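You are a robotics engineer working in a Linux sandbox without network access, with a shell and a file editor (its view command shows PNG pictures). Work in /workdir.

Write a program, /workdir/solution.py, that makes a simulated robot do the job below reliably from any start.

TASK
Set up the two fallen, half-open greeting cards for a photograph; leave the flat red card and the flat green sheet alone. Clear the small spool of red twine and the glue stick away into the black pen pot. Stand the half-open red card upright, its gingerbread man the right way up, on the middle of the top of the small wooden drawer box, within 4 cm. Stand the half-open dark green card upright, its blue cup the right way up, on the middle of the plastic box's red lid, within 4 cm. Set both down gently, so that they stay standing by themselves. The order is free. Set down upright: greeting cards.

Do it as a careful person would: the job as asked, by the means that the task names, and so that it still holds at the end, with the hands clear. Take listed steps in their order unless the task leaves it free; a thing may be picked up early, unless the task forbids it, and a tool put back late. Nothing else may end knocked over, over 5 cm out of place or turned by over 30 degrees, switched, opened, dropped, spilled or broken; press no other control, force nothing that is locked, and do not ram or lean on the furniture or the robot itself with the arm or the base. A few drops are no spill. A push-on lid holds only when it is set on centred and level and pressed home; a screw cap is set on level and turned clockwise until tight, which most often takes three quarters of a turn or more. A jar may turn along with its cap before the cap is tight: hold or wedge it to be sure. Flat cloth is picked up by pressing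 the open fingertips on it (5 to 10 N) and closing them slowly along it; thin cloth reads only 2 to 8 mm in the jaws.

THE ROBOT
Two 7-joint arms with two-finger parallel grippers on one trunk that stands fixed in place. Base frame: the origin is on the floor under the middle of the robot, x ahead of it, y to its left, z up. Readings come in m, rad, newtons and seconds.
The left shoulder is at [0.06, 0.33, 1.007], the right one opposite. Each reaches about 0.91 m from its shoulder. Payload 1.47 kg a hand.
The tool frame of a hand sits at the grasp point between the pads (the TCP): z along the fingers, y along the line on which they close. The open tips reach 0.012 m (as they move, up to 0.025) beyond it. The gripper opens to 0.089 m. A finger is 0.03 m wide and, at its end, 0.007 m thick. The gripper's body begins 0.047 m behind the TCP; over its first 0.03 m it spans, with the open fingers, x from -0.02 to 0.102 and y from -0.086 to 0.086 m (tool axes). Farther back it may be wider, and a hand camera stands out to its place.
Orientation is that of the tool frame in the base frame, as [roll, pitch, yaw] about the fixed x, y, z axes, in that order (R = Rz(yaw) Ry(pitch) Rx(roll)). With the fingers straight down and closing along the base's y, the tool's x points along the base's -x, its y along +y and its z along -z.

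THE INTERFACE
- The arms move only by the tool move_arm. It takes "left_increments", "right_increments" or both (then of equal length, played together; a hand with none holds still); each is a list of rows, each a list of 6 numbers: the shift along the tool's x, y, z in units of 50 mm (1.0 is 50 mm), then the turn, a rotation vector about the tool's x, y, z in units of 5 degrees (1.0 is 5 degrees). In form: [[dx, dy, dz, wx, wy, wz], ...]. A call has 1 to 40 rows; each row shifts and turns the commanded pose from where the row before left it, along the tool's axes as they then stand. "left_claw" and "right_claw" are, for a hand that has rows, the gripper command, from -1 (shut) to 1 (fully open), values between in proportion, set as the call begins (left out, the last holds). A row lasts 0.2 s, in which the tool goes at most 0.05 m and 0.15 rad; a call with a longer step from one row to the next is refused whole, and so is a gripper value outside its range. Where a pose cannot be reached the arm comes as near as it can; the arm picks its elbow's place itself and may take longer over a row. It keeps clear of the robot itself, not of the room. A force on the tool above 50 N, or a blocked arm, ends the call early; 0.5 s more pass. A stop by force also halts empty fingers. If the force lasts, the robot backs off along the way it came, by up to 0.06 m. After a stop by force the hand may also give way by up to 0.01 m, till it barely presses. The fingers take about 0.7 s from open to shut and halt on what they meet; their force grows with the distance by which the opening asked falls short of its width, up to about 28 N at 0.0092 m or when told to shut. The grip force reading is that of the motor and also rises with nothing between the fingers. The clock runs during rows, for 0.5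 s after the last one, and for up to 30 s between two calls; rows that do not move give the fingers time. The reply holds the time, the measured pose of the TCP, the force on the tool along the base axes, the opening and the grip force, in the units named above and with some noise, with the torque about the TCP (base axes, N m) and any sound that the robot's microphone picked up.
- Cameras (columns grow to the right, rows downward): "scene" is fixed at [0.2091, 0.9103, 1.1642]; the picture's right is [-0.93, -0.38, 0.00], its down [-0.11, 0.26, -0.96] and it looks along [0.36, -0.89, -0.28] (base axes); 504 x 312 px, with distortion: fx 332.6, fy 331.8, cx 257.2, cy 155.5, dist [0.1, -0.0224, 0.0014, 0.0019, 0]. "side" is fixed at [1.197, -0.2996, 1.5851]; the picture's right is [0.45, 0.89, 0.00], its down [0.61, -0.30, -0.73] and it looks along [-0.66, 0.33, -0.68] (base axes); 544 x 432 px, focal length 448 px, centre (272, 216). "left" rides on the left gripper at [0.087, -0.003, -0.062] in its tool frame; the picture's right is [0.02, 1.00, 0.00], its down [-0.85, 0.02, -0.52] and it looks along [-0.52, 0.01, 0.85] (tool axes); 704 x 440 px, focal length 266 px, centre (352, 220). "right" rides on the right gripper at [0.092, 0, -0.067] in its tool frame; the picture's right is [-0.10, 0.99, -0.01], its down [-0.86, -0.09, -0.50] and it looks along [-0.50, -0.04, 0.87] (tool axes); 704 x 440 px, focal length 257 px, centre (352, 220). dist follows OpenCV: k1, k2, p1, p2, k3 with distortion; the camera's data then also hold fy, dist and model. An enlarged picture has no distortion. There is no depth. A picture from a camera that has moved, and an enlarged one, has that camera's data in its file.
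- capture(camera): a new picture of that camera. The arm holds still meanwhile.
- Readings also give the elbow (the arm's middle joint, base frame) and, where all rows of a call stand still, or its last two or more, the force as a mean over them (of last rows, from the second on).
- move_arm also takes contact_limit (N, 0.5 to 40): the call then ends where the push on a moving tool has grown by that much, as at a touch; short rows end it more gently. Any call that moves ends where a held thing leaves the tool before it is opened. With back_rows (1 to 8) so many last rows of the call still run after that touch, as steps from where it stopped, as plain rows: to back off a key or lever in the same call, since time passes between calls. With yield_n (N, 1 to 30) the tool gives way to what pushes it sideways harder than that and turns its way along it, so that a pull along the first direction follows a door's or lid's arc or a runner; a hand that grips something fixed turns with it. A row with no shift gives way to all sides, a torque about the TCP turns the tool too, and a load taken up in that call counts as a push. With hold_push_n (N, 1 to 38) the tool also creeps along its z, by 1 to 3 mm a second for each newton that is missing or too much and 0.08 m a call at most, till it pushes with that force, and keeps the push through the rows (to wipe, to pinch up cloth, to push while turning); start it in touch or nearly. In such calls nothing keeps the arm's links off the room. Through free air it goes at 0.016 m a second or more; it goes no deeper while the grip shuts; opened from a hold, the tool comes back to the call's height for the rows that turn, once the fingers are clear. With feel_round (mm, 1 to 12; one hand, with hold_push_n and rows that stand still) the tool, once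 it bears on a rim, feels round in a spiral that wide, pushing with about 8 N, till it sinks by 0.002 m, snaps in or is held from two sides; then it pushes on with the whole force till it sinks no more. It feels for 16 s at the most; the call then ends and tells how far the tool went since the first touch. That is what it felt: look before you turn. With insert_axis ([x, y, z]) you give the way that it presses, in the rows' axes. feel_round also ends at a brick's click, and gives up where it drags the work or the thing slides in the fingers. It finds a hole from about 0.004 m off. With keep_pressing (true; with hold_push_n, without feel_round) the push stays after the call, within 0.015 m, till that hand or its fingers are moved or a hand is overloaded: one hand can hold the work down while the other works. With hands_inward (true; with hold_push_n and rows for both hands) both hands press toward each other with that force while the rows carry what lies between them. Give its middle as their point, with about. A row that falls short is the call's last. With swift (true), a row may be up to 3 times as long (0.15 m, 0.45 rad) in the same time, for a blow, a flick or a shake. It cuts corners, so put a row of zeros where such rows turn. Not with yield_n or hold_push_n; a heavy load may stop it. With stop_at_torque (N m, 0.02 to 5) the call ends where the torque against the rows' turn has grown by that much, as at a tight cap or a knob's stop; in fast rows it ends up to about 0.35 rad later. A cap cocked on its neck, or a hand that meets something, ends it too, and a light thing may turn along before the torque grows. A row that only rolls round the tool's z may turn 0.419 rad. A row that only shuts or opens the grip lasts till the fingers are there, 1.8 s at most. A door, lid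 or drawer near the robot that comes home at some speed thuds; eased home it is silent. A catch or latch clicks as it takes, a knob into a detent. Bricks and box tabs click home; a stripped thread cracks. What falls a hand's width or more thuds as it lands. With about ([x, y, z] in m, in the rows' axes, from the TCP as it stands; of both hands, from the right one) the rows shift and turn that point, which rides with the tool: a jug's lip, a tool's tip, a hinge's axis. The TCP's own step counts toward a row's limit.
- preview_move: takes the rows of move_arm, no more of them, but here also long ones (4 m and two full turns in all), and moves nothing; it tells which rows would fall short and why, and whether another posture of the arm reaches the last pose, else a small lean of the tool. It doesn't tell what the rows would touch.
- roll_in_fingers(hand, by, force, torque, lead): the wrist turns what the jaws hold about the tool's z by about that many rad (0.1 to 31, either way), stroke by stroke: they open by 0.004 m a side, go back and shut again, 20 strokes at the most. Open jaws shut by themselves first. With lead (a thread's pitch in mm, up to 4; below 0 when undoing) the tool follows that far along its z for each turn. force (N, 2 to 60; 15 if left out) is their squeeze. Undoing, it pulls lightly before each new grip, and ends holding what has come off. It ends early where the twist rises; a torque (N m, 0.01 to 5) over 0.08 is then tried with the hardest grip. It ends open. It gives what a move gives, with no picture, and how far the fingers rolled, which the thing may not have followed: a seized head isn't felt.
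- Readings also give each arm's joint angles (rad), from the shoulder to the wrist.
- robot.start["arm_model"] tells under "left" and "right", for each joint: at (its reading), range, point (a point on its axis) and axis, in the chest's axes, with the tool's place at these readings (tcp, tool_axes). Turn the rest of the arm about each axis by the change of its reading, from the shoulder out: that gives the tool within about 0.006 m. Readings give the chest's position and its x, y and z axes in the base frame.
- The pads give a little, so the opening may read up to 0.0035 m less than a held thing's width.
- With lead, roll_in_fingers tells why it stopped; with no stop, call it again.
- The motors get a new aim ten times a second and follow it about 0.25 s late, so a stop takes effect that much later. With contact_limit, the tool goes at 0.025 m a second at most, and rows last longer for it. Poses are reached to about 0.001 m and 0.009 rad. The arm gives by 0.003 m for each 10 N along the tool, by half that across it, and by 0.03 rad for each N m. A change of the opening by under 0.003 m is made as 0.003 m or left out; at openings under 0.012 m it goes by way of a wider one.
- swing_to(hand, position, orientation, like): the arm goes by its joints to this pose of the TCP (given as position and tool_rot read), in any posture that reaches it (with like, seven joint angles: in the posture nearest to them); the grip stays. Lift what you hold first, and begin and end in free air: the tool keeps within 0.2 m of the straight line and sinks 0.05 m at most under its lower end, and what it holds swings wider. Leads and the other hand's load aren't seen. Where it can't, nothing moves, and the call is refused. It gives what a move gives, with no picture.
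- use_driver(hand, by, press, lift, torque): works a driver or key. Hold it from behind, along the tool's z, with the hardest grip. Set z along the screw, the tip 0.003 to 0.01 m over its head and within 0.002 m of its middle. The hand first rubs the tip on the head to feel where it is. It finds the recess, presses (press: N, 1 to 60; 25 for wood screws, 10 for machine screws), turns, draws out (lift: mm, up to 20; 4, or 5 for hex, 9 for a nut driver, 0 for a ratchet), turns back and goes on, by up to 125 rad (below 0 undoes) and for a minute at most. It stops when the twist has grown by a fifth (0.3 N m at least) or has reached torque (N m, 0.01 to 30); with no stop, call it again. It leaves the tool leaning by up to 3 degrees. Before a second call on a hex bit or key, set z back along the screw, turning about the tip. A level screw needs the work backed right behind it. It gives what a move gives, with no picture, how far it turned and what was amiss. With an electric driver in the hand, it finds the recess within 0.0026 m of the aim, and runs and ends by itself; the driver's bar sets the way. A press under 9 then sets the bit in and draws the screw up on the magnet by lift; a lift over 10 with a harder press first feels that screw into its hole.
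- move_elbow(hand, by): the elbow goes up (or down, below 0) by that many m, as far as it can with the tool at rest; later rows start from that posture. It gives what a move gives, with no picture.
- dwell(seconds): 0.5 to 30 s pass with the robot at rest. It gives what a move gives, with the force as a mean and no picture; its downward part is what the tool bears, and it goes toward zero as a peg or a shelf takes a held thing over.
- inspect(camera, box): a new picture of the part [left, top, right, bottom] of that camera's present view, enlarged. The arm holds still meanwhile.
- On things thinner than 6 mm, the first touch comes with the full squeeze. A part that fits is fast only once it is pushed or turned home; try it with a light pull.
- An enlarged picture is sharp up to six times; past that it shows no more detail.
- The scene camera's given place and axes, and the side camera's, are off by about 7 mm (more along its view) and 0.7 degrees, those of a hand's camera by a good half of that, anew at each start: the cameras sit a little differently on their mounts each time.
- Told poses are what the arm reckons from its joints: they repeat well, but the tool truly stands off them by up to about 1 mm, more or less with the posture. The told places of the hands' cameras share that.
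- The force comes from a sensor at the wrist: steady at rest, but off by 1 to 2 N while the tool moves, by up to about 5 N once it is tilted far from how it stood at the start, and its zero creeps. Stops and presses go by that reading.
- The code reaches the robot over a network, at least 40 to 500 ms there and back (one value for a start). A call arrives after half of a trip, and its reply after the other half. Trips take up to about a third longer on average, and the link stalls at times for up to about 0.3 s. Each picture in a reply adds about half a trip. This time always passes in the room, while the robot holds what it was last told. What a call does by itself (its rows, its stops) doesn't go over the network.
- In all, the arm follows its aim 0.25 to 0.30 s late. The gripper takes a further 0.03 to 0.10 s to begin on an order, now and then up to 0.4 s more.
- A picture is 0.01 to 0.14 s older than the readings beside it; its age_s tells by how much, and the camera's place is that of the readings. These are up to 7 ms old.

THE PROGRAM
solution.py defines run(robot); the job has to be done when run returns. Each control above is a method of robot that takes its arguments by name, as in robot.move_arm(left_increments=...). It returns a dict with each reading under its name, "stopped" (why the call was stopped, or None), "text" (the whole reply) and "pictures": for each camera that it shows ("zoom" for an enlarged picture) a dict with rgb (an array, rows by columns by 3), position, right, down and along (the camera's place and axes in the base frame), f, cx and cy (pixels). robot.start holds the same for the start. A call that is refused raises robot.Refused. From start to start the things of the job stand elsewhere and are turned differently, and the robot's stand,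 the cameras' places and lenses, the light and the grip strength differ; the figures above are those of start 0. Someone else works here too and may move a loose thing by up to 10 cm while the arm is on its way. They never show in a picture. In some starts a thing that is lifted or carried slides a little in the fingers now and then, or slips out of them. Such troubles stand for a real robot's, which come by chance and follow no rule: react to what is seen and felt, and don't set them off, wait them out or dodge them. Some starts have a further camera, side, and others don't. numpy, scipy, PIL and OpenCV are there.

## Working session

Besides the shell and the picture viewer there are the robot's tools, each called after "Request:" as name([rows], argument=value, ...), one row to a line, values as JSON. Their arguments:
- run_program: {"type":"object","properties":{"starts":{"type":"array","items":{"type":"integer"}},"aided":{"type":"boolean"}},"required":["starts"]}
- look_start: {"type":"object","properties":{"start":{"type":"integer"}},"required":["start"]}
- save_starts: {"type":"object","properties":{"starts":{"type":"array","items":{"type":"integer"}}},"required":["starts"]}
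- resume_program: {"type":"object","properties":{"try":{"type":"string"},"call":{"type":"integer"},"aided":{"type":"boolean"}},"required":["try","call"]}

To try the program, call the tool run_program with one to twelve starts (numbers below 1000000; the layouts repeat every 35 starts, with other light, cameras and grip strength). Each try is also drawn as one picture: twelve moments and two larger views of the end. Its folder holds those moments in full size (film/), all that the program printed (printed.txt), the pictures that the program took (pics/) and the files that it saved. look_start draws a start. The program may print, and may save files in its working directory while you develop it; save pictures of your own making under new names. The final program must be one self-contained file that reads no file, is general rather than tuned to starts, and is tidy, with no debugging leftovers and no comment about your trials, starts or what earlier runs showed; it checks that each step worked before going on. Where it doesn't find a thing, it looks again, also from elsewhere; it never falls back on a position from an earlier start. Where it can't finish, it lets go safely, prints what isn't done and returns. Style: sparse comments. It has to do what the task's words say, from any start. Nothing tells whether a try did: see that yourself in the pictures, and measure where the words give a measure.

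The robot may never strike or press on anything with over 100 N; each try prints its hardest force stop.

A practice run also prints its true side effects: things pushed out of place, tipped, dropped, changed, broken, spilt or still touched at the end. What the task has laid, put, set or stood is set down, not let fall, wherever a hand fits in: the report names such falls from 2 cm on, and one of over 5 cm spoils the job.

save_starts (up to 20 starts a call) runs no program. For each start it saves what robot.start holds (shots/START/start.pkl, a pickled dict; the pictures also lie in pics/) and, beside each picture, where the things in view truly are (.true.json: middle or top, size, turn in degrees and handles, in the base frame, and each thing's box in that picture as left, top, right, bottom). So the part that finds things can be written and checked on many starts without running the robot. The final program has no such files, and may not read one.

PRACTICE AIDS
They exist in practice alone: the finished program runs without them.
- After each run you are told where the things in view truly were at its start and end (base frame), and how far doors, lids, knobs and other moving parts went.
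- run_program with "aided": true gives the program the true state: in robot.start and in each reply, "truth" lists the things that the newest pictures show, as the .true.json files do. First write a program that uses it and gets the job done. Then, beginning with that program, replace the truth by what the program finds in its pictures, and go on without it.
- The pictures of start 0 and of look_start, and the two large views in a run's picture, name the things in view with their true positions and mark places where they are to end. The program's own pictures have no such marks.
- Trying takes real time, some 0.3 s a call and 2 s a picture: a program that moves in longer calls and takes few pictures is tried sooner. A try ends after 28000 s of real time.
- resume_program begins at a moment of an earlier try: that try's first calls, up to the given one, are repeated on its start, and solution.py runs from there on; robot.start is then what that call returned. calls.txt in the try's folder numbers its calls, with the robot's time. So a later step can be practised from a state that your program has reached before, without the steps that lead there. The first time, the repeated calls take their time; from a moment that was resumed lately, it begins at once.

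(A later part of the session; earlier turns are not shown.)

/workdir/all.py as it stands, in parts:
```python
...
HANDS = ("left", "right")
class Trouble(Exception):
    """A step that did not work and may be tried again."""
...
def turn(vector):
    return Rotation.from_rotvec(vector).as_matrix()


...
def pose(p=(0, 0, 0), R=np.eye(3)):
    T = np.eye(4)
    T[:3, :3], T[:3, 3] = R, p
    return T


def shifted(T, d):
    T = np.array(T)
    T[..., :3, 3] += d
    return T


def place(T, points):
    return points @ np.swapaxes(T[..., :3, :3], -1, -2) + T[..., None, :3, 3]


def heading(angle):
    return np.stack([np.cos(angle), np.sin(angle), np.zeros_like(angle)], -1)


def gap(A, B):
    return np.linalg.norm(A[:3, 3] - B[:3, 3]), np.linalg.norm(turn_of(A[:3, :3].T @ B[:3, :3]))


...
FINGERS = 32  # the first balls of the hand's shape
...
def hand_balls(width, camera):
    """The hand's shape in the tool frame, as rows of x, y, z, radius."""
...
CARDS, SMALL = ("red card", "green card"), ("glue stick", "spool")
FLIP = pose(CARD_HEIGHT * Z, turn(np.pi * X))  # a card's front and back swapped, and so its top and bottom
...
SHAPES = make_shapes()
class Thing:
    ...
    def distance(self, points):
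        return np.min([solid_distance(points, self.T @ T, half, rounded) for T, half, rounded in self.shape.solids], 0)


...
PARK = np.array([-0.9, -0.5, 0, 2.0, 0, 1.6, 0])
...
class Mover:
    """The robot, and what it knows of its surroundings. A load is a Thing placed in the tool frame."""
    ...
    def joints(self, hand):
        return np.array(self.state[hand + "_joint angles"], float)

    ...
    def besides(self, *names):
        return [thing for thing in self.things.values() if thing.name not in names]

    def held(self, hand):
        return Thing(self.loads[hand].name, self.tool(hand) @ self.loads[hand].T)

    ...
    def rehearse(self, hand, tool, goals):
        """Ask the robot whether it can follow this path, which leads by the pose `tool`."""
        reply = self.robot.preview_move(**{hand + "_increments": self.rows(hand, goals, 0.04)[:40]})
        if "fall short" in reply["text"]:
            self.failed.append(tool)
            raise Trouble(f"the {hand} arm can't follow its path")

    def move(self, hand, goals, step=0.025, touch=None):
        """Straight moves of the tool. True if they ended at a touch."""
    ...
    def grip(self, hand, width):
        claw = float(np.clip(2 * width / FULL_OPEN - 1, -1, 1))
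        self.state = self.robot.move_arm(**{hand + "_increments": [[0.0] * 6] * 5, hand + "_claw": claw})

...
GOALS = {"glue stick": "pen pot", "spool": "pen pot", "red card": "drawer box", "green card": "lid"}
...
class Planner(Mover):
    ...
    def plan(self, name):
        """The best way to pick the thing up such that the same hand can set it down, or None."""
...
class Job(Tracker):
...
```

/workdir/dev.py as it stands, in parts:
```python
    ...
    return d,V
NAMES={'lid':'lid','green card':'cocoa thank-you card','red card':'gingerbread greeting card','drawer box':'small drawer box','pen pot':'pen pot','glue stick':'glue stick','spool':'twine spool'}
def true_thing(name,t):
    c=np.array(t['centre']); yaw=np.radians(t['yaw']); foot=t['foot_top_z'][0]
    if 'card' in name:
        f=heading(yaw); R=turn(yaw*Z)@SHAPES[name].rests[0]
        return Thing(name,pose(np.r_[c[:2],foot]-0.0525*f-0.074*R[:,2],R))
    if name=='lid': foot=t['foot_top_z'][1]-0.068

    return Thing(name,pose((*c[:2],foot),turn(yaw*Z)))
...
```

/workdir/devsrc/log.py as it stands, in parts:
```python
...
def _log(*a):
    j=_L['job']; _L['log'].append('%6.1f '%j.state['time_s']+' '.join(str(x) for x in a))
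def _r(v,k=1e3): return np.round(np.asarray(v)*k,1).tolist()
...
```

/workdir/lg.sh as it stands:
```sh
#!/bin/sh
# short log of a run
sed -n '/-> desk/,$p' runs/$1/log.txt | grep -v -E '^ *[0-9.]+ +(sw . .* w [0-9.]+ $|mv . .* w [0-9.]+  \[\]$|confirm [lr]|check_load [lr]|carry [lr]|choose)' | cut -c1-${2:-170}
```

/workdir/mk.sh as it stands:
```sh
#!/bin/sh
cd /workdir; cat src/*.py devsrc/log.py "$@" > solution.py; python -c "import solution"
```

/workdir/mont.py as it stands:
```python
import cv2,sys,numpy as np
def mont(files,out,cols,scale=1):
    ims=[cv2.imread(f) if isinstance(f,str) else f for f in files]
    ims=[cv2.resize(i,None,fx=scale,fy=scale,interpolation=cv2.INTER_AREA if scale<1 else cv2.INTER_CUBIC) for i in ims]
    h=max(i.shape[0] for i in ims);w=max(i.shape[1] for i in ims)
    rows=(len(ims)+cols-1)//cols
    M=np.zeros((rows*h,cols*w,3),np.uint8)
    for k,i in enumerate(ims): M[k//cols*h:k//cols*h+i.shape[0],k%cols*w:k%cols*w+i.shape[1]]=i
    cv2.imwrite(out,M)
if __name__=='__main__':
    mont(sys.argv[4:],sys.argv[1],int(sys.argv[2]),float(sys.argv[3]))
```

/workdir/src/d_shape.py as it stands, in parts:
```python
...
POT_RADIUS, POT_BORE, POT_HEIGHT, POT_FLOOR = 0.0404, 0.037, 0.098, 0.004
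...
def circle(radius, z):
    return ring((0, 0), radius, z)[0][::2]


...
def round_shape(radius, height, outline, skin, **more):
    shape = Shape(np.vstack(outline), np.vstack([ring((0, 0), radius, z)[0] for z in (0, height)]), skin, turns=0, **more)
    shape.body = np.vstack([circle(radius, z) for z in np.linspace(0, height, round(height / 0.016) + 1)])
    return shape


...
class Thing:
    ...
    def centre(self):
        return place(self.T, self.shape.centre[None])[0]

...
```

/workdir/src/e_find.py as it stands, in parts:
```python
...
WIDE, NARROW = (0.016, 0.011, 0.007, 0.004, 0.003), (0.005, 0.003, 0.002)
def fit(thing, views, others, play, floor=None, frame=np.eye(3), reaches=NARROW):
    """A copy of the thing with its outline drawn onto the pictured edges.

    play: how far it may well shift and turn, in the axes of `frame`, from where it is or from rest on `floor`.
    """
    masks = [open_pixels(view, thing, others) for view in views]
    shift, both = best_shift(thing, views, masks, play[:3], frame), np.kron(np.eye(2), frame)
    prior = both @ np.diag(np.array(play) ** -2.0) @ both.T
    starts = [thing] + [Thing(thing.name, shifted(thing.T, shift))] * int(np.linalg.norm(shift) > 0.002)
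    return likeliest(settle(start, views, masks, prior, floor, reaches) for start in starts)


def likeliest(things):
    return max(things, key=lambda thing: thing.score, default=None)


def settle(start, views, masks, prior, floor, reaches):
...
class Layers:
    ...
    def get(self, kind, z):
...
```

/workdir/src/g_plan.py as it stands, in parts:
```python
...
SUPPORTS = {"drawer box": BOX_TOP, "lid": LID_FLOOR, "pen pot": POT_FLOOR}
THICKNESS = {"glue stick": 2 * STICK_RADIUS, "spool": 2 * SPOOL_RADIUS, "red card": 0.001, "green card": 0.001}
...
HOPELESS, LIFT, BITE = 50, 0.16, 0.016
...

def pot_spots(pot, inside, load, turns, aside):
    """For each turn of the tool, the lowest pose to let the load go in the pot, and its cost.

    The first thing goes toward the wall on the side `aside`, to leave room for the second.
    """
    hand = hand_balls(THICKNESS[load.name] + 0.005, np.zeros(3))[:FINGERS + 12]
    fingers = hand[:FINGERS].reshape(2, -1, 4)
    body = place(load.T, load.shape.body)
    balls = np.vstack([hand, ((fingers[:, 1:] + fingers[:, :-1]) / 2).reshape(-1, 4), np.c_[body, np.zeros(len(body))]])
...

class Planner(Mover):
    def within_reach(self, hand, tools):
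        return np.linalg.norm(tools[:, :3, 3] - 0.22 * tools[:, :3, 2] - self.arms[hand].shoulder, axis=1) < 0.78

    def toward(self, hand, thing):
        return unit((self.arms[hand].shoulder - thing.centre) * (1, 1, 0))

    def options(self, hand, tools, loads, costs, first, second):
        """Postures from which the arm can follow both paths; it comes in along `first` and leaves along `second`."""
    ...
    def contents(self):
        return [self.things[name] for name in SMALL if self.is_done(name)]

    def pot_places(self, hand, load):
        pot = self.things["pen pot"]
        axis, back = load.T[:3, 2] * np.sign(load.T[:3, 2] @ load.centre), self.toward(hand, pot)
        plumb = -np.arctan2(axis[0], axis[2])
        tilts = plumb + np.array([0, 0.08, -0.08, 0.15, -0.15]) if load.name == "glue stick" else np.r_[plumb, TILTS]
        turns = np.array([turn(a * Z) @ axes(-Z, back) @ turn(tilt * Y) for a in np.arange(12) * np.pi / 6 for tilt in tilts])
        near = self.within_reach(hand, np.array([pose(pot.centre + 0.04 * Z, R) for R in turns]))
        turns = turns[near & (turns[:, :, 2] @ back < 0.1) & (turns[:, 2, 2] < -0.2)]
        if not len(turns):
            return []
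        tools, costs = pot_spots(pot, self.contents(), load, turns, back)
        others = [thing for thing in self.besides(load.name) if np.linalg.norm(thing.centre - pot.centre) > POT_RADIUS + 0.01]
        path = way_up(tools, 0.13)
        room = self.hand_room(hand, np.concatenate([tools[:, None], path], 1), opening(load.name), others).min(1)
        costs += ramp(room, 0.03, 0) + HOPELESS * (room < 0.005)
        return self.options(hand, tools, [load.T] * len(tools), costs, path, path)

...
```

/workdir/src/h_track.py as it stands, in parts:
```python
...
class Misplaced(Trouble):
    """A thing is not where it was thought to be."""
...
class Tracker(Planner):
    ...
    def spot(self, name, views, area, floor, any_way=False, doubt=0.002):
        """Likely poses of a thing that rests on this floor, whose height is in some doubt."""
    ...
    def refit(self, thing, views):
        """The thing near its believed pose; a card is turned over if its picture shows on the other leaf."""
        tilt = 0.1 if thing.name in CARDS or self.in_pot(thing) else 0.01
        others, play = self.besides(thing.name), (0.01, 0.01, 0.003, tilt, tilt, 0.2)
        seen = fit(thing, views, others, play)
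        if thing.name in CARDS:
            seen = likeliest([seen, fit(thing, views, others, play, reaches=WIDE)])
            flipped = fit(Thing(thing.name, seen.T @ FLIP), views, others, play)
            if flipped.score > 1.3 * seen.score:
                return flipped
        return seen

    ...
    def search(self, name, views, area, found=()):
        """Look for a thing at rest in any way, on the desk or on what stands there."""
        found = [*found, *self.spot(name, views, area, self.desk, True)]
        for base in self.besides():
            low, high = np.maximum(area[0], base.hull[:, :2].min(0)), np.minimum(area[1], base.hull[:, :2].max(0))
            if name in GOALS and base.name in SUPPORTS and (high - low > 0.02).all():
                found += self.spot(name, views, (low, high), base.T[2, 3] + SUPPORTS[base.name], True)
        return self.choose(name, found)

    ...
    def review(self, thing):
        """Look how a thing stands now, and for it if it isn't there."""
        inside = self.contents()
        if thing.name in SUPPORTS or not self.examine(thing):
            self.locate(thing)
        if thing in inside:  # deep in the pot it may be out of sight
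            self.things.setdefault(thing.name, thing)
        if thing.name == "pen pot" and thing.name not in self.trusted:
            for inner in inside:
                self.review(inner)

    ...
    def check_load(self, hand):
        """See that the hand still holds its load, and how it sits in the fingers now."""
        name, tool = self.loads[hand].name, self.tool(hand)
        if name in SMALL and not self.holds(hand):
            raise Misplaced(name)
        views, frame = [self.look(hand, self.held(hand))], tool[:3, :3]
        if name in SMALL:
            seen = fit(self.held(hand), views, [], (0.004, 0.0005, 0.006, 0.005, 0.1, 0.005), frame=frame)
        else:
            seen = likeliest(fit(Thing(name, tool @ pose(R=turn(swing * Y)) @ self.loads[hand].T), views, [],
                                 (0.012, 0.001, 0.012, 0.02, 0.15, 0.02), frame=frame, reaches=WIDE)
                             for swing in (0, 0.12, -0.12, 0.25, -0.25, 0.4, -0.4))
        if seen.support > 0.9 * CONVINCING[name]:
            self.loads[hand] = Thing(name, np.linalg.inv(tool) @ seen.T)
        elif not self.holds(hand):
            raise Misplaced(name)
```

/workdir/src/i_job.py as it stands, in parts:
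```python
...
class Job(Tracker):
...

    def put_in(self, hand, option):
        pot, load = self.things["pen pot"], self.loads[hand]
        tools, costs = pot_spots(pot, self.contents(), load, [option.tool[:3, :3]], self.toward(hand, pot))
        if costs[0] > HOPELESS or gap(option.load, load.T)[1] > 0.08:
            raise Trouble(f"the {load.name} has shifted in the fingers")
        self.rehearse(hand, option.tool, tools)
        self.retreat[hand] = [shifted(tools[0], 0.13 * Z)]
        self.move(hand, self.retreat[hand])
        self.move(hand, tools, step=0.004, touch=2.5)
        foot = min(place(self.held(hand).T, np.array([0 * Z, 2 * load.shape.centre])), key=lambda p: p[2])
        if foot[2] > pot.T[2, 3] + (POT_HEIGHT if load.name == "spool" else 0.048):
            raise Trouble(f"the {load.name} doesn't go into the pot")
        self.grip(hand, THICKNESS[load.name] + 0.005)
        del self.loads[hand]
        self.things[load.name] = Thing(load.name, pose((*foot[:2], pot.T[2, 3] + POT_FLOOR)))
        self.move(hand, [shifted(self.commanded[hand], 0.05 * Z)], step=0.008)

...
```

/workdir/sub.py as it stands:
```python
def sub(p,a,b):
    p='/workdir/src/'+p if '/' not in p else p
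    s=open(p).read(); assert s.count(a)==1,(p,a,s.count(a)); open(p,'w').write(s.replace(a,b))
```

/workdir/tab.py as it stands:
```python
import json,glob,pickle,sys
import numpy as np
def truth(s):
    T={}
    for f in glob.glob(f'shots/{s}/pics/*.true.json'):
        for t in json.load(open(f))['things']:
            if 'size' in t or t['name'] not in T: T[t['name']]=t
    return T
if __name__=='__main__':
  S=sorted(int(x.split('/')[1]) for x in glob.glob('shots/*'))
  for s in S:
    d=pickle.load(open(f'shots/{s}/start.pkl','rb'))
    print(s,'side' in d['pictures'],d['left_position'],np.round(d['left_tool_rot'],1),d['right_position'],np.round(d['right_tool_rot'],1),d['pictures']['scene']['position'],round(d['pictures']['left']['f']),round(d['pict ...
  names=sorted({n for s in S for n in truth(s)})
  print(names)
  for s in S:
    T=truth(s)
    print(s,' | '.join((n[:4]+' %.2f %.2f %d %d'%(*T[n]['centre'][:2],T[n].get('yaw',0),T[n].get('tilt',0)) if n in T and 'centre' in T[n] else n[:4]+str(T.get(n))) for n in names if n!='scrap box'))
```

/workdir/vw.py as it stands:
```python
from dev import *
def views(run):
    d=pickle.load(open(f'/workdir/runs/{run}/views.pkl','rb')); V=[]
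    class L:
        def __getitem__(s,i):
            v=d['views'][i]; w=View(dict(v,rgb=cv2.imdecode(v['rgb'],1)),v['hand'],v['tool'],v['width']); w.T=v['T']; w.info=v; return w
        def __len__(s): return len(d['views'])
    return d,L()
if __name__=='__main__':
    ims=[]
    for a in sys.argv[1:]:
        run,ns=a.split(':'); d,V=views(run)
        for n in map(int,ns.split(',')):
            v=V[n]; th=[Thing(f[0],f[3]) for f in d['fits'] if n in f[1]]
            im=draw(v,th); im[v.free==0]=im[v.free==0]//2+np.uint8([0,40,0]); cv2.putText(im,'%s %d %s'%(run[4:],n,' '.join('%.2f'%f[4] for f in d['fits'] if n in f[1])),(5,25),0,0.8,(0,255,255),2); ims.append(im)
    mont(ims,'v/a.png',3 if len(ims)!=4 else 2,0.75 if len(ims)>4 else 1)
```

```bash
cd /workdir && python - <<'E'
from sub import sub
p='d_shape.py'
sub(p,'''    shape.body = np.vstack([circle(radius, z) for z in np.linspace(0, height, round(height / 0.016) + 1)])
''','''    shape.body = np.vstack([0 * Z, height * Z] + [circle(radius, z) for z in np.linspace(0, height, round(height / 0.016) + 1)])
''')
p='g_plan.py'
s=open('src/'+p).read()
a=s.index('def pot_spots'); b=s.index('class Planner')
s=s[:a]+'''def pot_spot(pot, inside, load, R, aside, margin=0.0025):
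    """The lowest pose, with the tool turned so, to let the load go in the pot, and its cost.

    The first thing goes to the wall, rather on the side `aside`, to leave room for the second.
    """
    hand = hand_balls(THICKNESS[load.name] + 0.005, np.zeros(3))[:FINGERS + 12]
    fingers = hand[:FINGERS].reshape(2, -1, 4)
    body, axis = place(load.T, load.shape.body), R @ load.T[:3, 2]
    balls = np.vstack([hand, ((fingers[:, 1:] + fingers[:, :-1]) / 2).reshape(-1, 4), np.c_[body, np.zeros(len(body))]])
    shifts = np.array([(x, y, 0) for x in range(-11, 12) for y in range(-11, 12) if x * x + y * y < 126]) * 0.002
    rim, floor = pot.T[2, 3] + POT_HEIGHT, pot.T[2, 3] + POT_FLOOR
    origins = (pot.T[:3, 3] + shifts - R @ load.centre) * (1, 1, 0)
    points = (origins[:, None] + balls[:, :3] @ R.T).astype(np.float32)
    size = (balls[:, 3] + margin + np.array([0, 0.002])[:, None, None]).astype(np.float32)

    def apart(p):
        return np.hypot(points[..., 0] - p[0], points[..., 1] - p[1])

    wall = np.maximum(0, np.maximum(POT_BORE - apart(pot.centre), apart(pot.centre) - POT_RADIUS))
    lowest = np.where(wall < size, rim + np.sqrt(np.maximum(0, size ** 2 - wall ** 2)), floor + balls[:, 3])
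    for thing in inside:
        radius, _, half = thing.shape.half
        for p in thing.centre + np.linspace(-1, 1, 7)[:, None] * (half - radius) * thing.T[:3, 2]:
            lowest = np.maximum(lowest, (apart(p) < radius + size - 0.001) * (p[2] + radius + size))
    heights = (lowest - points[..., 2]).max(2)
    fall, safe_fall = heights + (body @ R[2]).min() - floor
    cost = 10 * fall + 20 * np.minimum(safe_fall, fall + 0.03) + 2 * HOPELESS * (fall > 0.088)
    if not inside:
        foot = shifts - load.shape.half[2] * np.sign(axis[2]) * axis * (1, 1, 0)
        from_wall = POT_BORE - load.shape.half[0] - np.linalg.norm(foot, axis=1)
        cost += 0.3 + 20 * fall + 400 * np.maximum(0, from_wall - 0.005) - 15 * foot @ aside
    k = np.argmin(cost)
    if cost[k] > HOPELESS and margin > 0.001:
        tool, cost = pot_spot(pot, inside, load, R, aside, 0.0008)
        return tool, cost + 4
    return pose(origins[k] + heights[0, k] * Z, R), cost[k] + 2 * (1 - abs(axis[2]))


'''+s[b:]
open('src/'+p,'w').write(s)
sub(p,'''        tools, costs = pot_spots(pot, self.contents(), load, turns, back)
''','''        tools, costs = map(np.array, zip(*(pot_spot(pot, self.contents(), load, R, back) for R in turns)))
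''')
p='i_job.py'
s=open('src/'+p).read()
a=s.index('    def put_in'); b=s.index("        self.grip(hand, THICKNESS[load.name] + 0.005)")
s=s[:a]+'''    def put_in(self, hand, option):
        pot, load = self.things["pen pot"], self.loads[hand]
        tool, cost = pot_spot(pot, self.contents(), load, option.tool[:3, :3], self.toward(hand, pot))
        if cost > HOPELESS or gap(option.load, load.T)[1] > 0.08:
            raise Trouble(f"the {load.name} has shifted in the fingers")
        self.rehearse(hand, option.tool, [tool])
        self.retreat[hand] = [shifted(tool, 0.13 * Z)]
        self.move(hand, self.retreat[hand])
        touched = self.move(hand, [tool], step=0.004, touch=2.5)
        foot = min(place(self.held(hand).T, np.array([0 * Z, 2 * load.shape.centre])), key=lambda p: p[2])
        if touched and self.held(hand).centre[2] > pot.T[2, 3] + POT_HEIGHT:
            self.failed.append(tool)
            raise Misplaced("pen pot")
'''+s[b:]
open('src/'+p,'w').write(s)
p='h_track.py'
sub(p,'''        if thing.name == "pen pot" and thing.name not in self.trusted:
''','''        if thing.name == "pen pot":
''')
sub(p,'''                found += self.spot(name, views, (low, high), base.T[2, 3] + SUPPORTS[base.name], True)
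''','''                for level in [SUPPORTS[base.name]] + [POT_HEIGHT] * (base.name == "pen pot"):
                    found += self.spot(name, views, (low, high), base.T[2, 3] + level, True)
''')
E
./mk.sh; (timeout 570 python t11.py $(seq 0 17) > v/p1.txt &  timeout 570 python t11.py $(seq 18 34) > v/p2.txt; wait); cat v/p1.txt v/p2.txt | cut -d'|' -f1-3
```

```text
 0  | glu l 0.6 3s t14/5 l8 fall0 [-19   5] | spo l 2.5 5s t14/27 l13 fall68 [16 -3] 
 1  | glu l 1.5 2s t42/46 l4 fall0 [20 -3] | spo l 3.2 2s t27/42 l14 fall85 [-14  -7] 
 2  | glu l 1.0 3s t27/19 l8 fall0 [-19   5] | spo l 2.5 5s t14/27 l14 fall68 [14 -5] 
 3  | glu l 0.8 3s t27/19 l8 fall0 [-15  13] | spo l 2.7 5s t14/27 l14 fall68 [ 11 -11] 
 4  | glu l 1.2 2s t27/36 l8 fall0 [17 11] | spo l 3.5 2s t14/42 l27 fall81 [-16  -5] 
 5  | glu l 0.8 3s t14/5 l8 fall0 [-19   7] | spo l 2.3 5s t14/14 l0 fall43 [10 -4] 
 6  | glu l 0.7 3s t27/19 l8 fall0 [-19   6] | spo l 2.3 5s t14/27 l14 fall46 [16 -5] 
 7  | glu l 0.6 3s t28/19 l8 fall0 [-19   6] | spo l 2.5 6s t14/27 l13 fall68 [16 -5] 
 8  | glu l 0.7 3s t27/19 l8 fall0 [-19  -6] | spo l 2.4 5s t14/28 l14 fall68 [16  5] 
 9  | glu r 0.6 4s t28/19 l8 fall0 [-12 -16] | spo r 2.5 7s t14/27 l13 fall68 [16  6] 
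10  | glu l 0.5 3s t14/5 l8 fall0 [-19   6] | spo l 2.5 6s t14/27 l13 fall68 [16 -5] 
11  | glu l 0.8 3s t28/19 l8 fall0 [-16  12] | spo l 2.4 5s t14/27 l13 fall46 [ 13 -10] 
12  | glu l 0.5 3s t14/5 l8 fall0 [-19   6] | spo l 2.2 4s t14/14 l0 fall43 [10 -2] 
13  | glu l 0.9 2s t27/36 l8 fall0 [ 11 -18] | spo l 2.8 4s t14/28 l14 fall81 [-14   9] 
14  | glu l 0.5 3s t14/5 l8 fall0 [-19   6] | spo l 2.2 6s t14/14 l0 fall43 [10 -2] 
15  | glu l 0.5 3s t27/19 l8 fall0 [-16  13] | spo l 2.4 5s t14/27 l14 fall46 [ 13 -10] 
16  | glu l 0.4 3s t14/5 l8 fall0 [-19   6] | spo l 2.5 6s t14/27 l14 fall68 [16 -5] 
17  | glu l 1.1 2s t27/36 l8 fall0 [17 10] | spo l 2.9 3s t14/27 l14 fall81 [-14  -9] 
18  | glu l 0.8 3s t28/19 l8 fall0 [-19   3] | spo l 2.5 5s t14/27 l13 fall68 [16 -2] 
19  | glu l 0.6 4s t28/19 l8 fall0 [-19   6] | spo l 2.7 6s t27/27 l0 fall50 [12 -4] 
20  | glu l 1.2 2s t27/36 l8 fall0 [17 11] | spo l 2.8 3s t14/28 l14 fall81 [-14   7] 
21  | glu l 0.8 2s t27/19 l8 fall0 [-19   6] | spo l 2.6 4s t14/27 l14 fall66 [16 -5] 
22  | glu l 0.7 3s t28/19 l8 fall0 [-16  12] | spo l 2.4 5s t14/27 l13 fall46 [ 13 -10] 
23  | glu l 0.6 3s t14/5 l8 fall0 [-19   5] | spo l 2.5 6s t14/27 l13 fall68 [16 -3] 
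24  | glu l 0.7 3s t27/19 l8 fall0 [-19   6] | spo l 2.5 5s t14/27 l13 fall68 [16 -5] 
25  | glu l 0.8 2s t27/19 l8 fall0 [-19   6] | spo l 2.5 4s t14/27 l14 fall68 [14 -5] 
26  | glu l 1.1 2s t27/36 l8 fall0 [19  5] | spo l 2.9 3s t14/27 l14 fall81 [-14  -7] 
27  | glu l 0.6 2s t27/19 l8 fall0 [-19   7] | spo l 2.7 5s t27/27 l0 fall50 [12 -4] 
28  | glu l 0.5 3s t27/19 l8 fall0 [-12  16] | spo l 2.4 7s t14/14 l0 fall43 [ 6 -8] 
29  | glu l 1.1 3s t28/36 l8 fall0 [ 11 -18] | spo l 2.8 4s t14/28 l14 fall81 [-14   9] 
30  | glu r 0.3 3s t14/5 l8 fall0 [-19  -7] | spo r 2.8 4s t27/27 l0 fall72 [14 -2] 
31  | glu l 1.0 2s t28/36 l8 fall0 [ 10 -18] | spo l 2.8 4s t14/28 l14 fall81 [-8 15] 
32  | glu l 0.6 3s t14/5 l8 fall0 [-19   5] | spo l 2.2 6s t14/14 l0 fall43 [10 -2] 
33  | glu l 1.1 2s t27/36 l8 fall0 [ 11 -17] | spo l 3.2 4s t14/27 l41 fall78 [-7 10] 
34  | glu l 0.4 5s t14/5 l8 fall0 [-19   7] | spo r 2.5 7s t14/27 l13 fall68 [16  2] 
```

```bash
cd /workdir && cat > t21.py <<'E'
from dev import *
from tab import truth
class Fake:
    def __init__(s,st): s.start=st
name=sys.argv[1]; N=int(sys.argv[2])
for s in [int(a) for a in sys.argv[3:]] or range(35):
    rng=np.random.default_rng(s)
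    st=pickle.load(open(f'shots/{s}/start.pkl','rb')); T=truth(s)
    P=Planner(Fake(st)); P.state=dict(st,**{h+'_joint angles':PARK for h in HANDS})
    P.things={n:true_thing(n,T[NAMES[n]]) for n in SHAPES}; P.desk=T['glue stick']['foot_top_z'][0]
    for k in list(GOALS)[:list(GOALS).index(name)]:
        if name=='spool': P.things[k]=Thing(k,shifted(P.things['pen pot'].T,(-0.02,0,0.004)))
        else: P.things.pop(k)
    T0=P.things[name].T; line=''; n=0
    while n<N:
        d=rng.uniform(0.03,0.1)*heading(rng.uniform(0,2*np.pi)); th=Thing(name,shifted(T0,d))
        if min(o.distance(place(th.T,th.shape.body)).min() for o in P.besides(name))<0.002: continue
        n+=1; P.things[name]=th; p=P.plan(name)
        line+=' %s'%('NONE%s'%np.round(d[:2]*100).astype(int) if p is None else '%s%.0f'%(p.hand[0],p.cost))
    print('%2d'%s,line,flush=True)
E
(timeout 570 python t21.py "red card" 8 > v/p1.txt &  timeout 570 python t21.py "green card" 8 > v/p2.txt; wait); paste v/p1.txt v/p2.txt; grep -h -A12 "take TROUBLE" runs/02*/log.txt | grep " fit " | awk '{print}' | cut -c1-140 | head -20
```

```text
 0  r1 r4 l7 l7 r3 r1 r1 r3	 0  r1 r1 r1 r1 r1 r1 r1 r1
 1  NONE[ 4 -1] r2 r1 r6 r1 r2 r3 r6	 1  r1 r1 r1 r1 r1 r1 r1 r1
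 2  r1 l3 r6 r1 r2 r1 r1 r2	 2  r1 r1 r1 r1 r1 r1 r1 r1
 3  r3 r1 r1 l3 l4 r1 r1 l8	 3  r1 r1 r1 r1 r1 r1 r1 r1
 4  r1 r3 r1 r1 r1 r1 r1 r1	 4  r2 r2 r2 r2 r2 r2 r2 r2
 5  l3 l2 l8 l4 l4 l1 NONE[7 3] l3	 5  r4 r4 r4 r5 r4 r4 r5 r5
 6  r1 r1 r1 l3 r3 l7 r2 r1	 6  r1 r1 r1 r1 r1 r1 r1 r1
 7  r1 l8 r1 r2 r1 r1 l7 r4	 7  r1 r1 r1 r1 r1 r1 r1 r1
 8  r7 r1 r1 r1 r1 r2 r1 r1	 8  r1 r1 r1 r1 r1 r1 r1 r1
 9  r1 r2 l6 l8 r7 r1 r4 r2	 9  r1 r1 r1 r1 r1 r1 r1 r1
10  r2 l3 r4 r8 r1 r7 r1 r1	10  r1 r1 r1 r1 r1 r1 r1 r1
11  r1 l7 r3 r2 r1 r1 r1 r2	11  r1 r1 r1 r1 r1 r1 r1 r1
12  l7 r3 r2 l4 r1 r2 r1 r3	12  r1 r1 r1 r1 r1 r1 r1 r1
13  r1 l7 r7 r6 NONE[ 2 -5] r1 r1 r3	13  r1 r1 r1 r1 r1 r1 r1 r1
14  r1 r1 r1 l4 r1 r1 r1 l8	14  r1 r1 r1 r1 r1 r1 r1 r1
15  l7 r3 r1 r3 r1 r9 r1 r1	15  r1 r1 r1 r1 r1 r1 r1 r1
16  r1 r2 l7 r2 NONE[10 -1] l3 r1 r1	16  r1 r1 r1 r1 r1 r1 r1 r1
17  r2 r1 r1 r1 l6 r1 l7 l5	17  r1 r1 r1 r1 r1 r1 r1 r1
18  l7 r1 r1 l5 l7 r1 r1 l7	18  r1 r1 r1 r1 r1 r1 r1 r1
19  NONE[ 5 -3] l7 r1 NONE[ 4 -3] r1 r1 r1 r1	19  r1 r1 r1 r1 r1 r1 r1 r1
20  r1 r1 l6 r3 r1 r1 l6 r2	20  r1 r1 r1 r1 r1 r1 r1 r1
21  r1 l3 l7 r3 r1 r1 r2 r1	21  r1 r1 r1 r1 r1 r1 r1 r1
22  r2 r1 r7 r1 l5 r1 r3 l3	22  r1 r1 r1 r1 r1 r1 r1 r1
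23  r1 r3 r2 r1 r1 r1 r1 r1	23  r1 r1 r1 r1 r1 r1 r1 r1
24  r1 r1 r1 r3 r1 r5 r1 r1	24  r1 r1 r1 r1 r1 r1 r1 r1
25  l7 r1 r2 r2 r1 r1 l3 r1	25  r1 r1 r1 r1 r1 r1 r1 r1
26  r1 r5 r1 r2 r2 r1 r1 r2	26  r1 r1 r1 r1 r1 r1 r1 r1
27  r1 r1 r3 r7 r2 r1 r1 r1	27  r1 r1 r1 r1 r1 r1 r1 r1
28  l6 r1 l7 l4 r1 r1 l7 r1	28  r1 r1 r1 r1 r1 r1 r1 r1
29  r1 r1 l6 r1 r2 r1 r2 r1	29  r1 r1 r1 r1 r1 r1 r1 r1
30  r3 r4 r9 r2 r3 r6 r3 r9	30  r1 r1 r1 r1 r1 r1 r1 r1
31  l5 r1 l7 r3 r1 l8 r1 l6	31  r1 r1 r1 r1 r1 r1 r1 r1
32  r1 r1 l7 r1 r1 r1 l3 r1	32  r1 r1 r1 r1 r1 r1 r1 r1
33  r1 r1 r1 r1 r1 l2 r1 r2	33  r1 r1 r1 r1 r1 r1 r1 r1
34  r2 r1 r7 r1 r1 l3 r1 r1	34  r1 r1 r1 r1 r1 r1 r1 r1
 190.2   fit red card [43, 44] 0.05/0.02 step [-2.9, 8.8, -0.0] [-0.1, -0.0, 0.4] err [37.9, 55.7, -14.0] 90
 190.2   fit red card [43, 44] 0.05/0.01 step [-2.9, 8.8, -0.0] [-0.1, -0.0, 0.4] err [37.9, 55.7, -14.0] 90
 197.0   fit red card [45, 46, 47] 0.03/0.01 step [-4.0, 9.2, -0.1] [0.2, -0.1, 0.6] err [36.9, 56.1, -14.1] 90
 197.0   fit red card [45, 46, 47] 0.03/0.01 step [-4.0, 9.2, -0.1] [0.2, -0.1, 0.6] err [36.9, 56.1, -14.1] 90
 218.4   fit red card [48, 49] 0.06/0.05 step [-9.2, -5.9, 3.6] [0.0, -0.4, -0.8] err [13.4, 45.0, -10.0] 90
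 218.4   fit red card [48, 49] 0.08/0.07 step [-19.1, -7.1, 3.8] [-0.4, -0.2, -3.1] err [3.5, 43.8, -9.8] 90
 218.4   fit red card [48, 49] 0.09/0.04 step [-1.4, -1.0, 1.5] [0.1, 0.5, 0.6] err [2.1, 42.8, -8.2] 90
 197.8   fit red card [45, 46] 0.85/0.85 step [-1.3, 0.3, 0.8] [0.1, -0.2, -0.5] err [-2.2, 4.2, -12.7] 90
 197.8   fit red card [45, 46] 0.85/0.85 step [-1.3, 0.2, 0.9] [0.1, -0.1, -0.5] err [-2.2, 4.2, -12.7] 90
 197.8   fit red card [45, 46] 0.85/0.35 step [-0.0, -0.0, 0.1] [-0.0, 0.0, -0.0] err [-2.2, 4.2, -12.6] 90
 275.9   fit green card [61, 62] 0.03/0.00 step [4.0, -8.5, -3.5] [0.1, -0.0, 0.6] err [-5.7, 85.7, -17.9] 90
 275.9   fit green card [61, 62] 0.05/0.01 step [4.2, -16.9, -3.7] [2.5, 0.5, -0.2] err [-5.6, 77.3, -18.1] 90
 275.9   fit green card [61, 62] 0.05/0.01 step [-0.2, -0.3, 0.0] [0.0, -0.2, 0.1] err [-5.8, 77.0, -18.1] 90
 284.8   fit green card [63, 64, 65] 0.04/0.00 step [2.5, -9.9, -5.2] [-0.0, -0.0, 0.2] err [-7.2, 84.4, -19.6] 90
```

```bash
cd /workdir && ./lg.sh 022_start14 | grep -B6 -A2 "take TROUBLE" | cut -c1-150; grep -h "slid" runs/022*/log.txt | sed 's/.*fit//; s/step.*err//' | awk '{print}' | cut -c1-120 | python -c "
import sys,re
for l in sys.stdin:
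    a=re.findall(r'\[([^\]]*)\]',l); v=[abs(float(x)) for x in a[-1].split(',')]; u=[abs(float(x)) for x in a[-2].split(',')]
    if max(v)>1.2 or max(u)>2.5: print(l,end='')
"; ls devsrc
```

```text
 179.8  -> left 2.6 tilt 70 steeper 0 cpu 0.5
 179.8 take red card
 185.4   fit red card [42] 0.80/0.80 step [2.4, -0.9, 0.0] [-0.0, -0.0, 0.2] err [-0.4, 2.8, -13.6] 90
 189.1   fit red card [43] 0.65/0.65 step [-0.5, 1.1, 0.0] [-0.0, -0.0, 0.4] err [-0.9, 3.9, -13.5] 90
 191.8   fit red card [44] 0.29/0.29 step [-0.0, 0.0, 0.0] [-0.0, -0.0, -0.0] err [-0.9, 4.0, -13.5] 90
 191.8 confirm TROUBLE the red card isn't where it should be
 191.8 take TROUBLE the red card isn't where it should be
 193.6 review red card
 197.8   fit red card [45, 46] 0.85/0.85 step [-1.3, 0.3, 0.8] [0.1, -0.2, -0.5] err [-2.2, 4.2, -12.7] 90
 green card [72] 0.59/0.59  [-11.5, 8.6, 0.8] 0 #2 slid [0.1, -1.0, -1.6] [-1.5, -0.2, 0.0]
 red card [51] 0.72/0.72  [9.4, 10.1, 1.8] 2 #4 slid [-0.4, 0.1, -3.0] [0.1, 2.1, -0.0]
 green card [61] 0.67/0.67  [-13.6, 5.8, 3.0] 4 #2 slid [0.9, -2.3, -6.4] [-3.9, -1.7, 0.0]
 red card [67] 0.66/0.66  [-4.1, 13.0, 0.4] 0 #2 slid [0.1, 0.1, -3.4] [-0.8, 0.3, -0.1]
 red card [45] 0.66/0.66  [-4.6, 1.5, -13.3] 90 #0 slid [-5.6, -1.8, 1.5] [0.1, -0.2, -0.2]
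 red card [46] 0.71/0.71  [8.9, 12.4, -2.0] 4 #2 slid [-3.0, 1.2, -9.9] [-0.6, 3.9, -0.1]
 green card [56] 0.59/0.59  [-14.2, 2.4, 2.3] 1 #0 slid [-1.2, 1.5, -6.5] [-0.9, -0.7, 0.0]
 red card [46] 0.71/0.71  [-0.4, -5.8, -9.3] 90 #2 slid [-0.6, 0.1, 4.2] [0.6, -2.2, -0.4]
 red card [47] 0.71/0.71  [12.0, -5.7, 3.1] 3 #1 slid [1.5, -3.4, 1.0] [-3.1, -1.3, -0.1]
 red card [49] 0.70/0.70  [10.5, -4.1, 1.2] 1 #2 slid [-0.9, 2.1, -1.4] [2.7, 1.3, 0.1]
 red card [50] 0.70/0.70  [11.0, -6.3, 3.5] 2 #1 slid [1.0, -2.1, 1.8] [-2.9, -1.2, -0.1]
 red card [91] 0.62/0.62  [-1.5, 2.7, -13.6] 90 #2 slid [-2.8, -2.1, 0.6] [0.0, -0.3, -0.9]
 red card [54] 0.75/0.75  [-2.7, 14.6, 2.9] 1 #3 slid [1.3, 1.8, 0.7] [1.4, -1.0, 0.0]
 green card [71] 0.40/0.40  [-2.5, 3.4, -14.4] 89 #0 slid [-1.2, 1.1, -0.9] [-0.1, 0.8, 1.7]
log.py
x1.py
```

```bash
cd /workdir && grep -l "red card \[49\] 0.70/0.70" runs/022*/log.txt; grep -l "red card \[46\] 0.71/0.71.*\] 4 " runs/022*/log.txt;  grep -l "green card \[71\] 0.40" runs/022*/log.txt; python vw.py 022_start28:46,47,49,50 022_start14:44 022_start33:71
```

```text
runs/022_start26/log.txt
runs/022_start23/log.txt
runs/022_start33/log.txt
```

View /workdir/v/a.png

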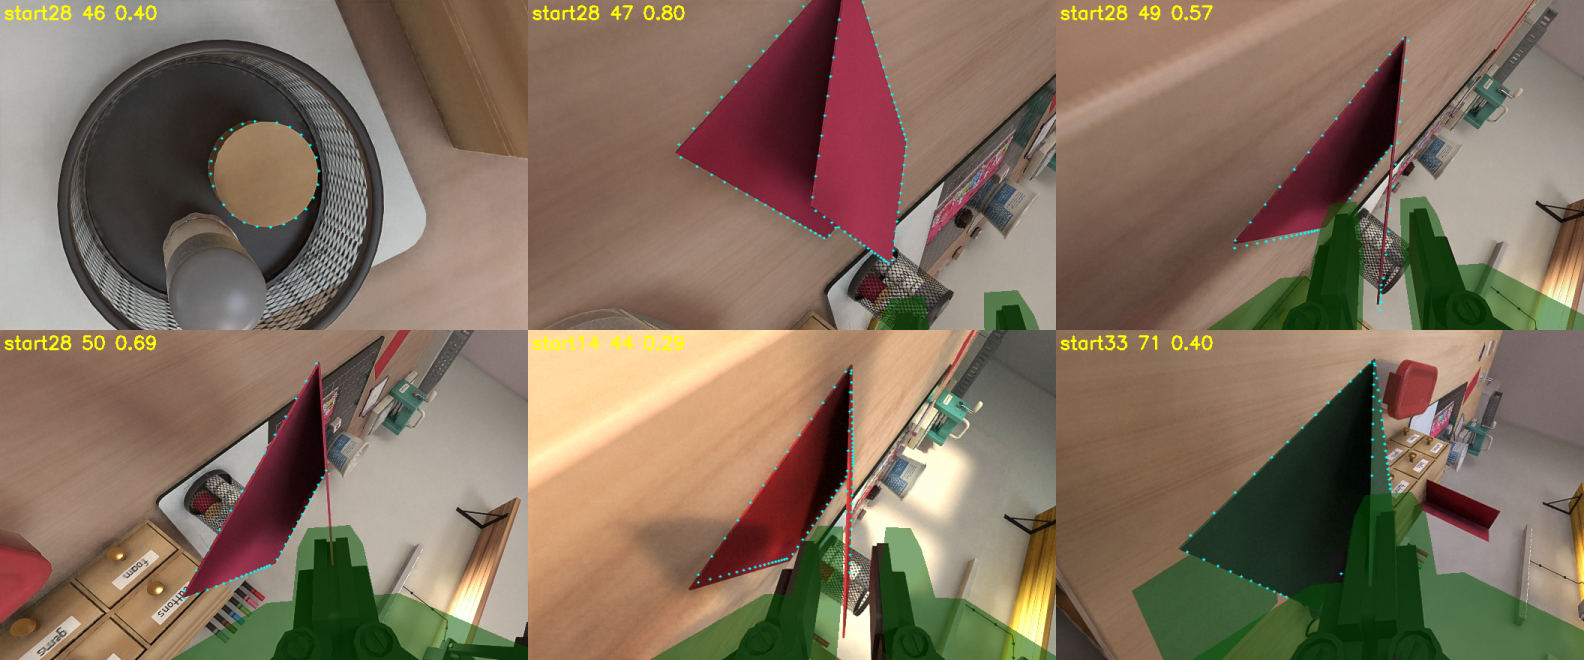

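```bash
cd /workdir && python vw.py 022_start26:46,47,49,50 022_start23:45,46; ./lg.sh 022_start26 | sed -n '/plan red/,/plan green/p' | cut -c1-170
```

```text
 227.3 plan red card
 227.3  -> left 7.1 tilt 19 steeper 38 cpu 0.3
 227.3 take red card
 234.0   fit red card [43] 0.75/0.75 step [-0.8, 0.1, -0.0] [-0.0, -0.0, 0.0] err [-1.4, 3.4, -14.3] 90
 238.4   fit red card [44] 0.75/0.75 step [-0.3, 0.1, -0.0] [0.0, -0.0, 0.0] err [-1.7, 3.5, -14.4] 90
 241.8   fit red card [45] 0.72/0.72 step [0.1, 0.3, 0.0] [0.0, -0.0, 0.1] err [-1.6, 3.7, -14.3] 90
 249.9   fit red card [46] 0.71/0.71 step [-7.4, 0.2, -1.7] [-1.3, 4.0, 1.8] err [-0.4, -5.8, -9.3] 90 #2 slid [-0.6, 0.1, 4.2] [0.6, -2.2, -0.4]
 255.5   fit red card [47] 0.71/0.71 step [-0.5, 1.4, -5.9] [3.2, 1.4, -0.1] err [12.0, -5.7, 3.1] 3 #1 slid [1.5, -3.4, 1.0] [-3.1, -1.3, -0.1]
 255.5   fit drawer box [48] 0.48/0.48 step [-0.6, -7.3, 0.0] [-0.0, 0.0, -0.4] err [-0.5, -8.2, 0.3] 0
 255.5 stand left
 262.0   fit red card [49] 0.70/0.70 step [1.5, -3.6, 5.0] [-3.6, -1.5, 0.0] err [10.5, -4.1, 1.2] 1 #2 slid [-0.9, 2.1, -1.4] [2.7, 1.3, 0.1]
 265.6    mv l 40  1.5 [752.8, -162.4, 1017.9] F [0.7, -0.2, 1.4] w 0.0008 stopped in row 14 (left hand): the force on the tool changed by as much as was asked; the comma
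 269.3   fit red card [50] 0.70/0.70 step [-1.1, 2.8, -5.4] [3.4, 1.5, -0.0] err [11.0, -6.3, 3.5] 2 #1 slid [1.0, -2.1, 1.8] [-2.9, -1.2, -0.1]
 276.2 review red card
 285.0   fit red card [51, 52] 0.80/0.80 step [2.7, -1.7, -3.2] [2.7, 1.4, 0.1] err [12.7, -6.0, 2.3] 0
 285.0   fit red card [51, 52] 0.80/0.80 step [2.7, -1.7, -2.9] [2.8, 1.4, 0.1] err [12.7, -6.0, 2.6] 0
 285.0   fit red card [51, 52] 0.80/0.33 step [0.2, 0.0, -0.9] [0.2, 0.2, 0.1] err [12.8, -6.0, 1.8] 0
 285.0 plan green card
```

View /workdir/v/a.png

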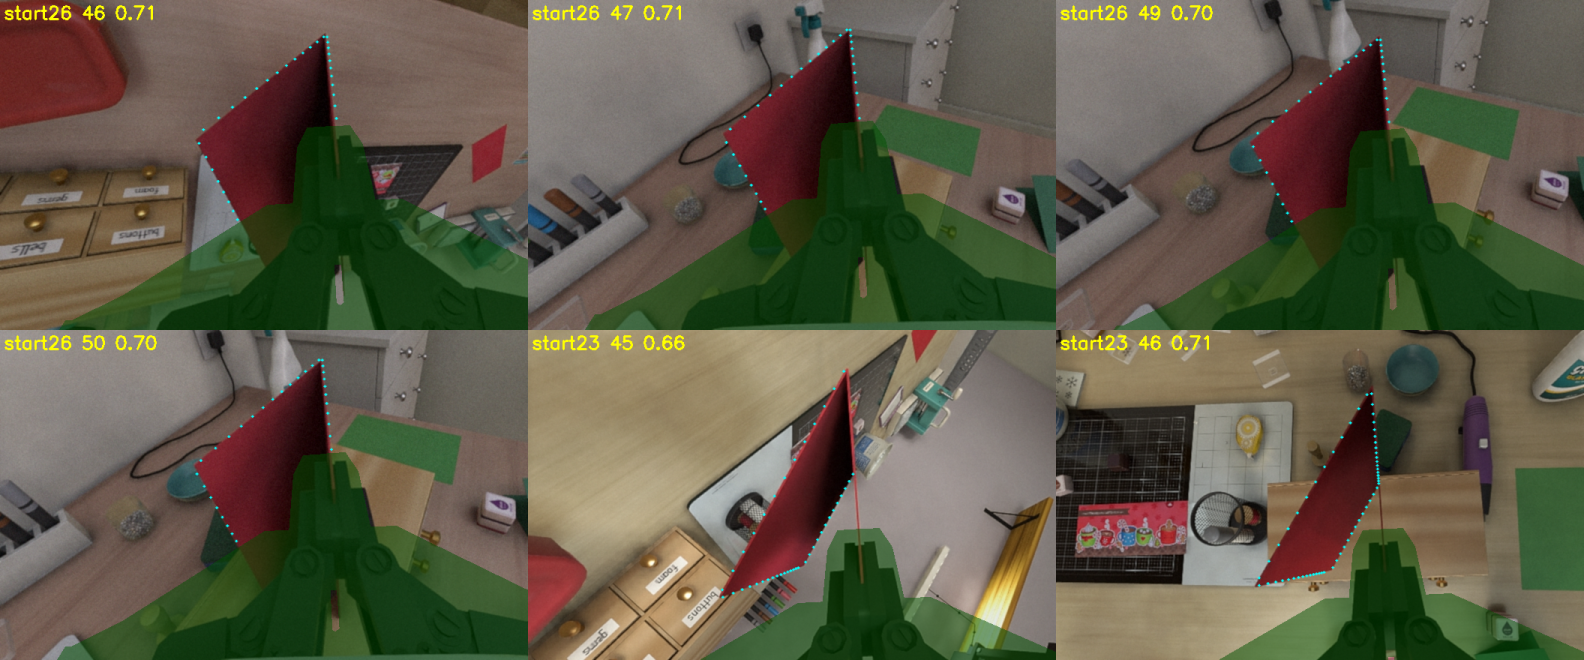

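```bash
cd /workdir && python - <<'E'
from sub import sub
p='e_find.py'
sub(p,'''    return likeliest(settle(start, views, masks, prior, floor, reaches) for start in starts)


def likeliest(things):
    return max(things, key=lambda thing: thing.score, default=None)
''','''    return likeliest([settle(start, views, masks, prior, floor, reaches) for start in starts], 1.07)


def likeliest(things, favour=1.0):
    """The best of these fits; the first one's score counts so much more."""
    return max(things, key=lambda thing: thing.score * (favour if thing is things[0] else 1), default=None)
''')
p='h_track.py'
sub(p,'''            seen = likeliest([seen, fit(thing, views, others, play, reaches=WIDE)])
            flipped = fit(Thing(thing.name, seen.T @ FLIP), views, others, play)
            if flipped.score > 1.3 * seen.score:
                return flipped
''','''            seen = likeliest([seen, fit(thing, views, others, play, reaches=WIDE)])
            seen = likeliest([seen, fit(Thing(thing.name, seen.T @ FLIP), views, others, play)], 1.3)
''')
sub(p,'''            seen = likeliest(fit(Thing(name, tool @ pose(R=turn(swing * Y)) @ self.loads[hand].T), views, [],
                                 (0.012, 0.001, 0.012, 0.02, 0.15, 0.02), frame=frame, reaches=WIDE)
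                             for swing in (0, 0.12, -0.12, 0.25, -0.25, 0.4, -0.4))
''','''            seen = likeliest([fit(Thing(name, tool @ pose(R=turn(swing * Y)) @ self.loads[hand].T), views, [],
                                  (0.012, 0.001, 0.012, 0.02, 0.15, 0.02), frame=frame, reaches=WIDE)
                              for swing in (0, 0.12, -0.12, 0.25, -0.25, 0.4, -0.4)], 1.07)
''')
E
cat > devsrc/drop.py <<'E'


# fault injection: open the fingers behind the program's back
_D={}
def _slip(self,hand,stage):
    if hand not in self.loads: return
    name=self.loads[hand].name
    if not _D:
        rng=np.random.default_rng(int(time.time()*1000)%2**31)
        for n in GOALS: _D[n]=rng.choice(['lift','swing','swing','hover']) if rng.random()<(0.75 if n in CARDS else 0.4) else None
        _D['rng']=rng
    if _D.get(name)!=stage: return
    _D[name]=None; _log('INJECTED DROP',name,stage,_r(self.held(hand).centre)); print('INJECTED DROP',name,stage)
    self.grip(hand,THICKNESS[name]+0.014); self.grip(hand,0)
    raise Trouble('the held thing left the tool')
_swing=Mover.swing
def swing(self,hand,q,splits=3):
    if hand in self.loads:
        _slip(self,hand,'none')
        if _D.get(self.loads[hand].name)=='swing':
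            q0=self.joints(hand); _swing(self,hand,q0+(q-q0)*_D['rng'].uniform(0.15,0.9)); _slip(self,hand,'swing')
    _swing(self,hand,q,splits)
Mover.swing=swing
_take=Job.take
def take(self,name,pick):
    _take(self,name,pick); _slip(self,pick.hand,'lift')
Job.take=take
_carry=Job.carry
def carry(self,hand,*a):
    r=_carry(self,hand,*a); _slip(self,hand,'hover'); return r
Job.carry=carry
E
./mk.sh devsrc/drop.py; rm -f runs/021*/views.pkl
```

```text
(no output)
```

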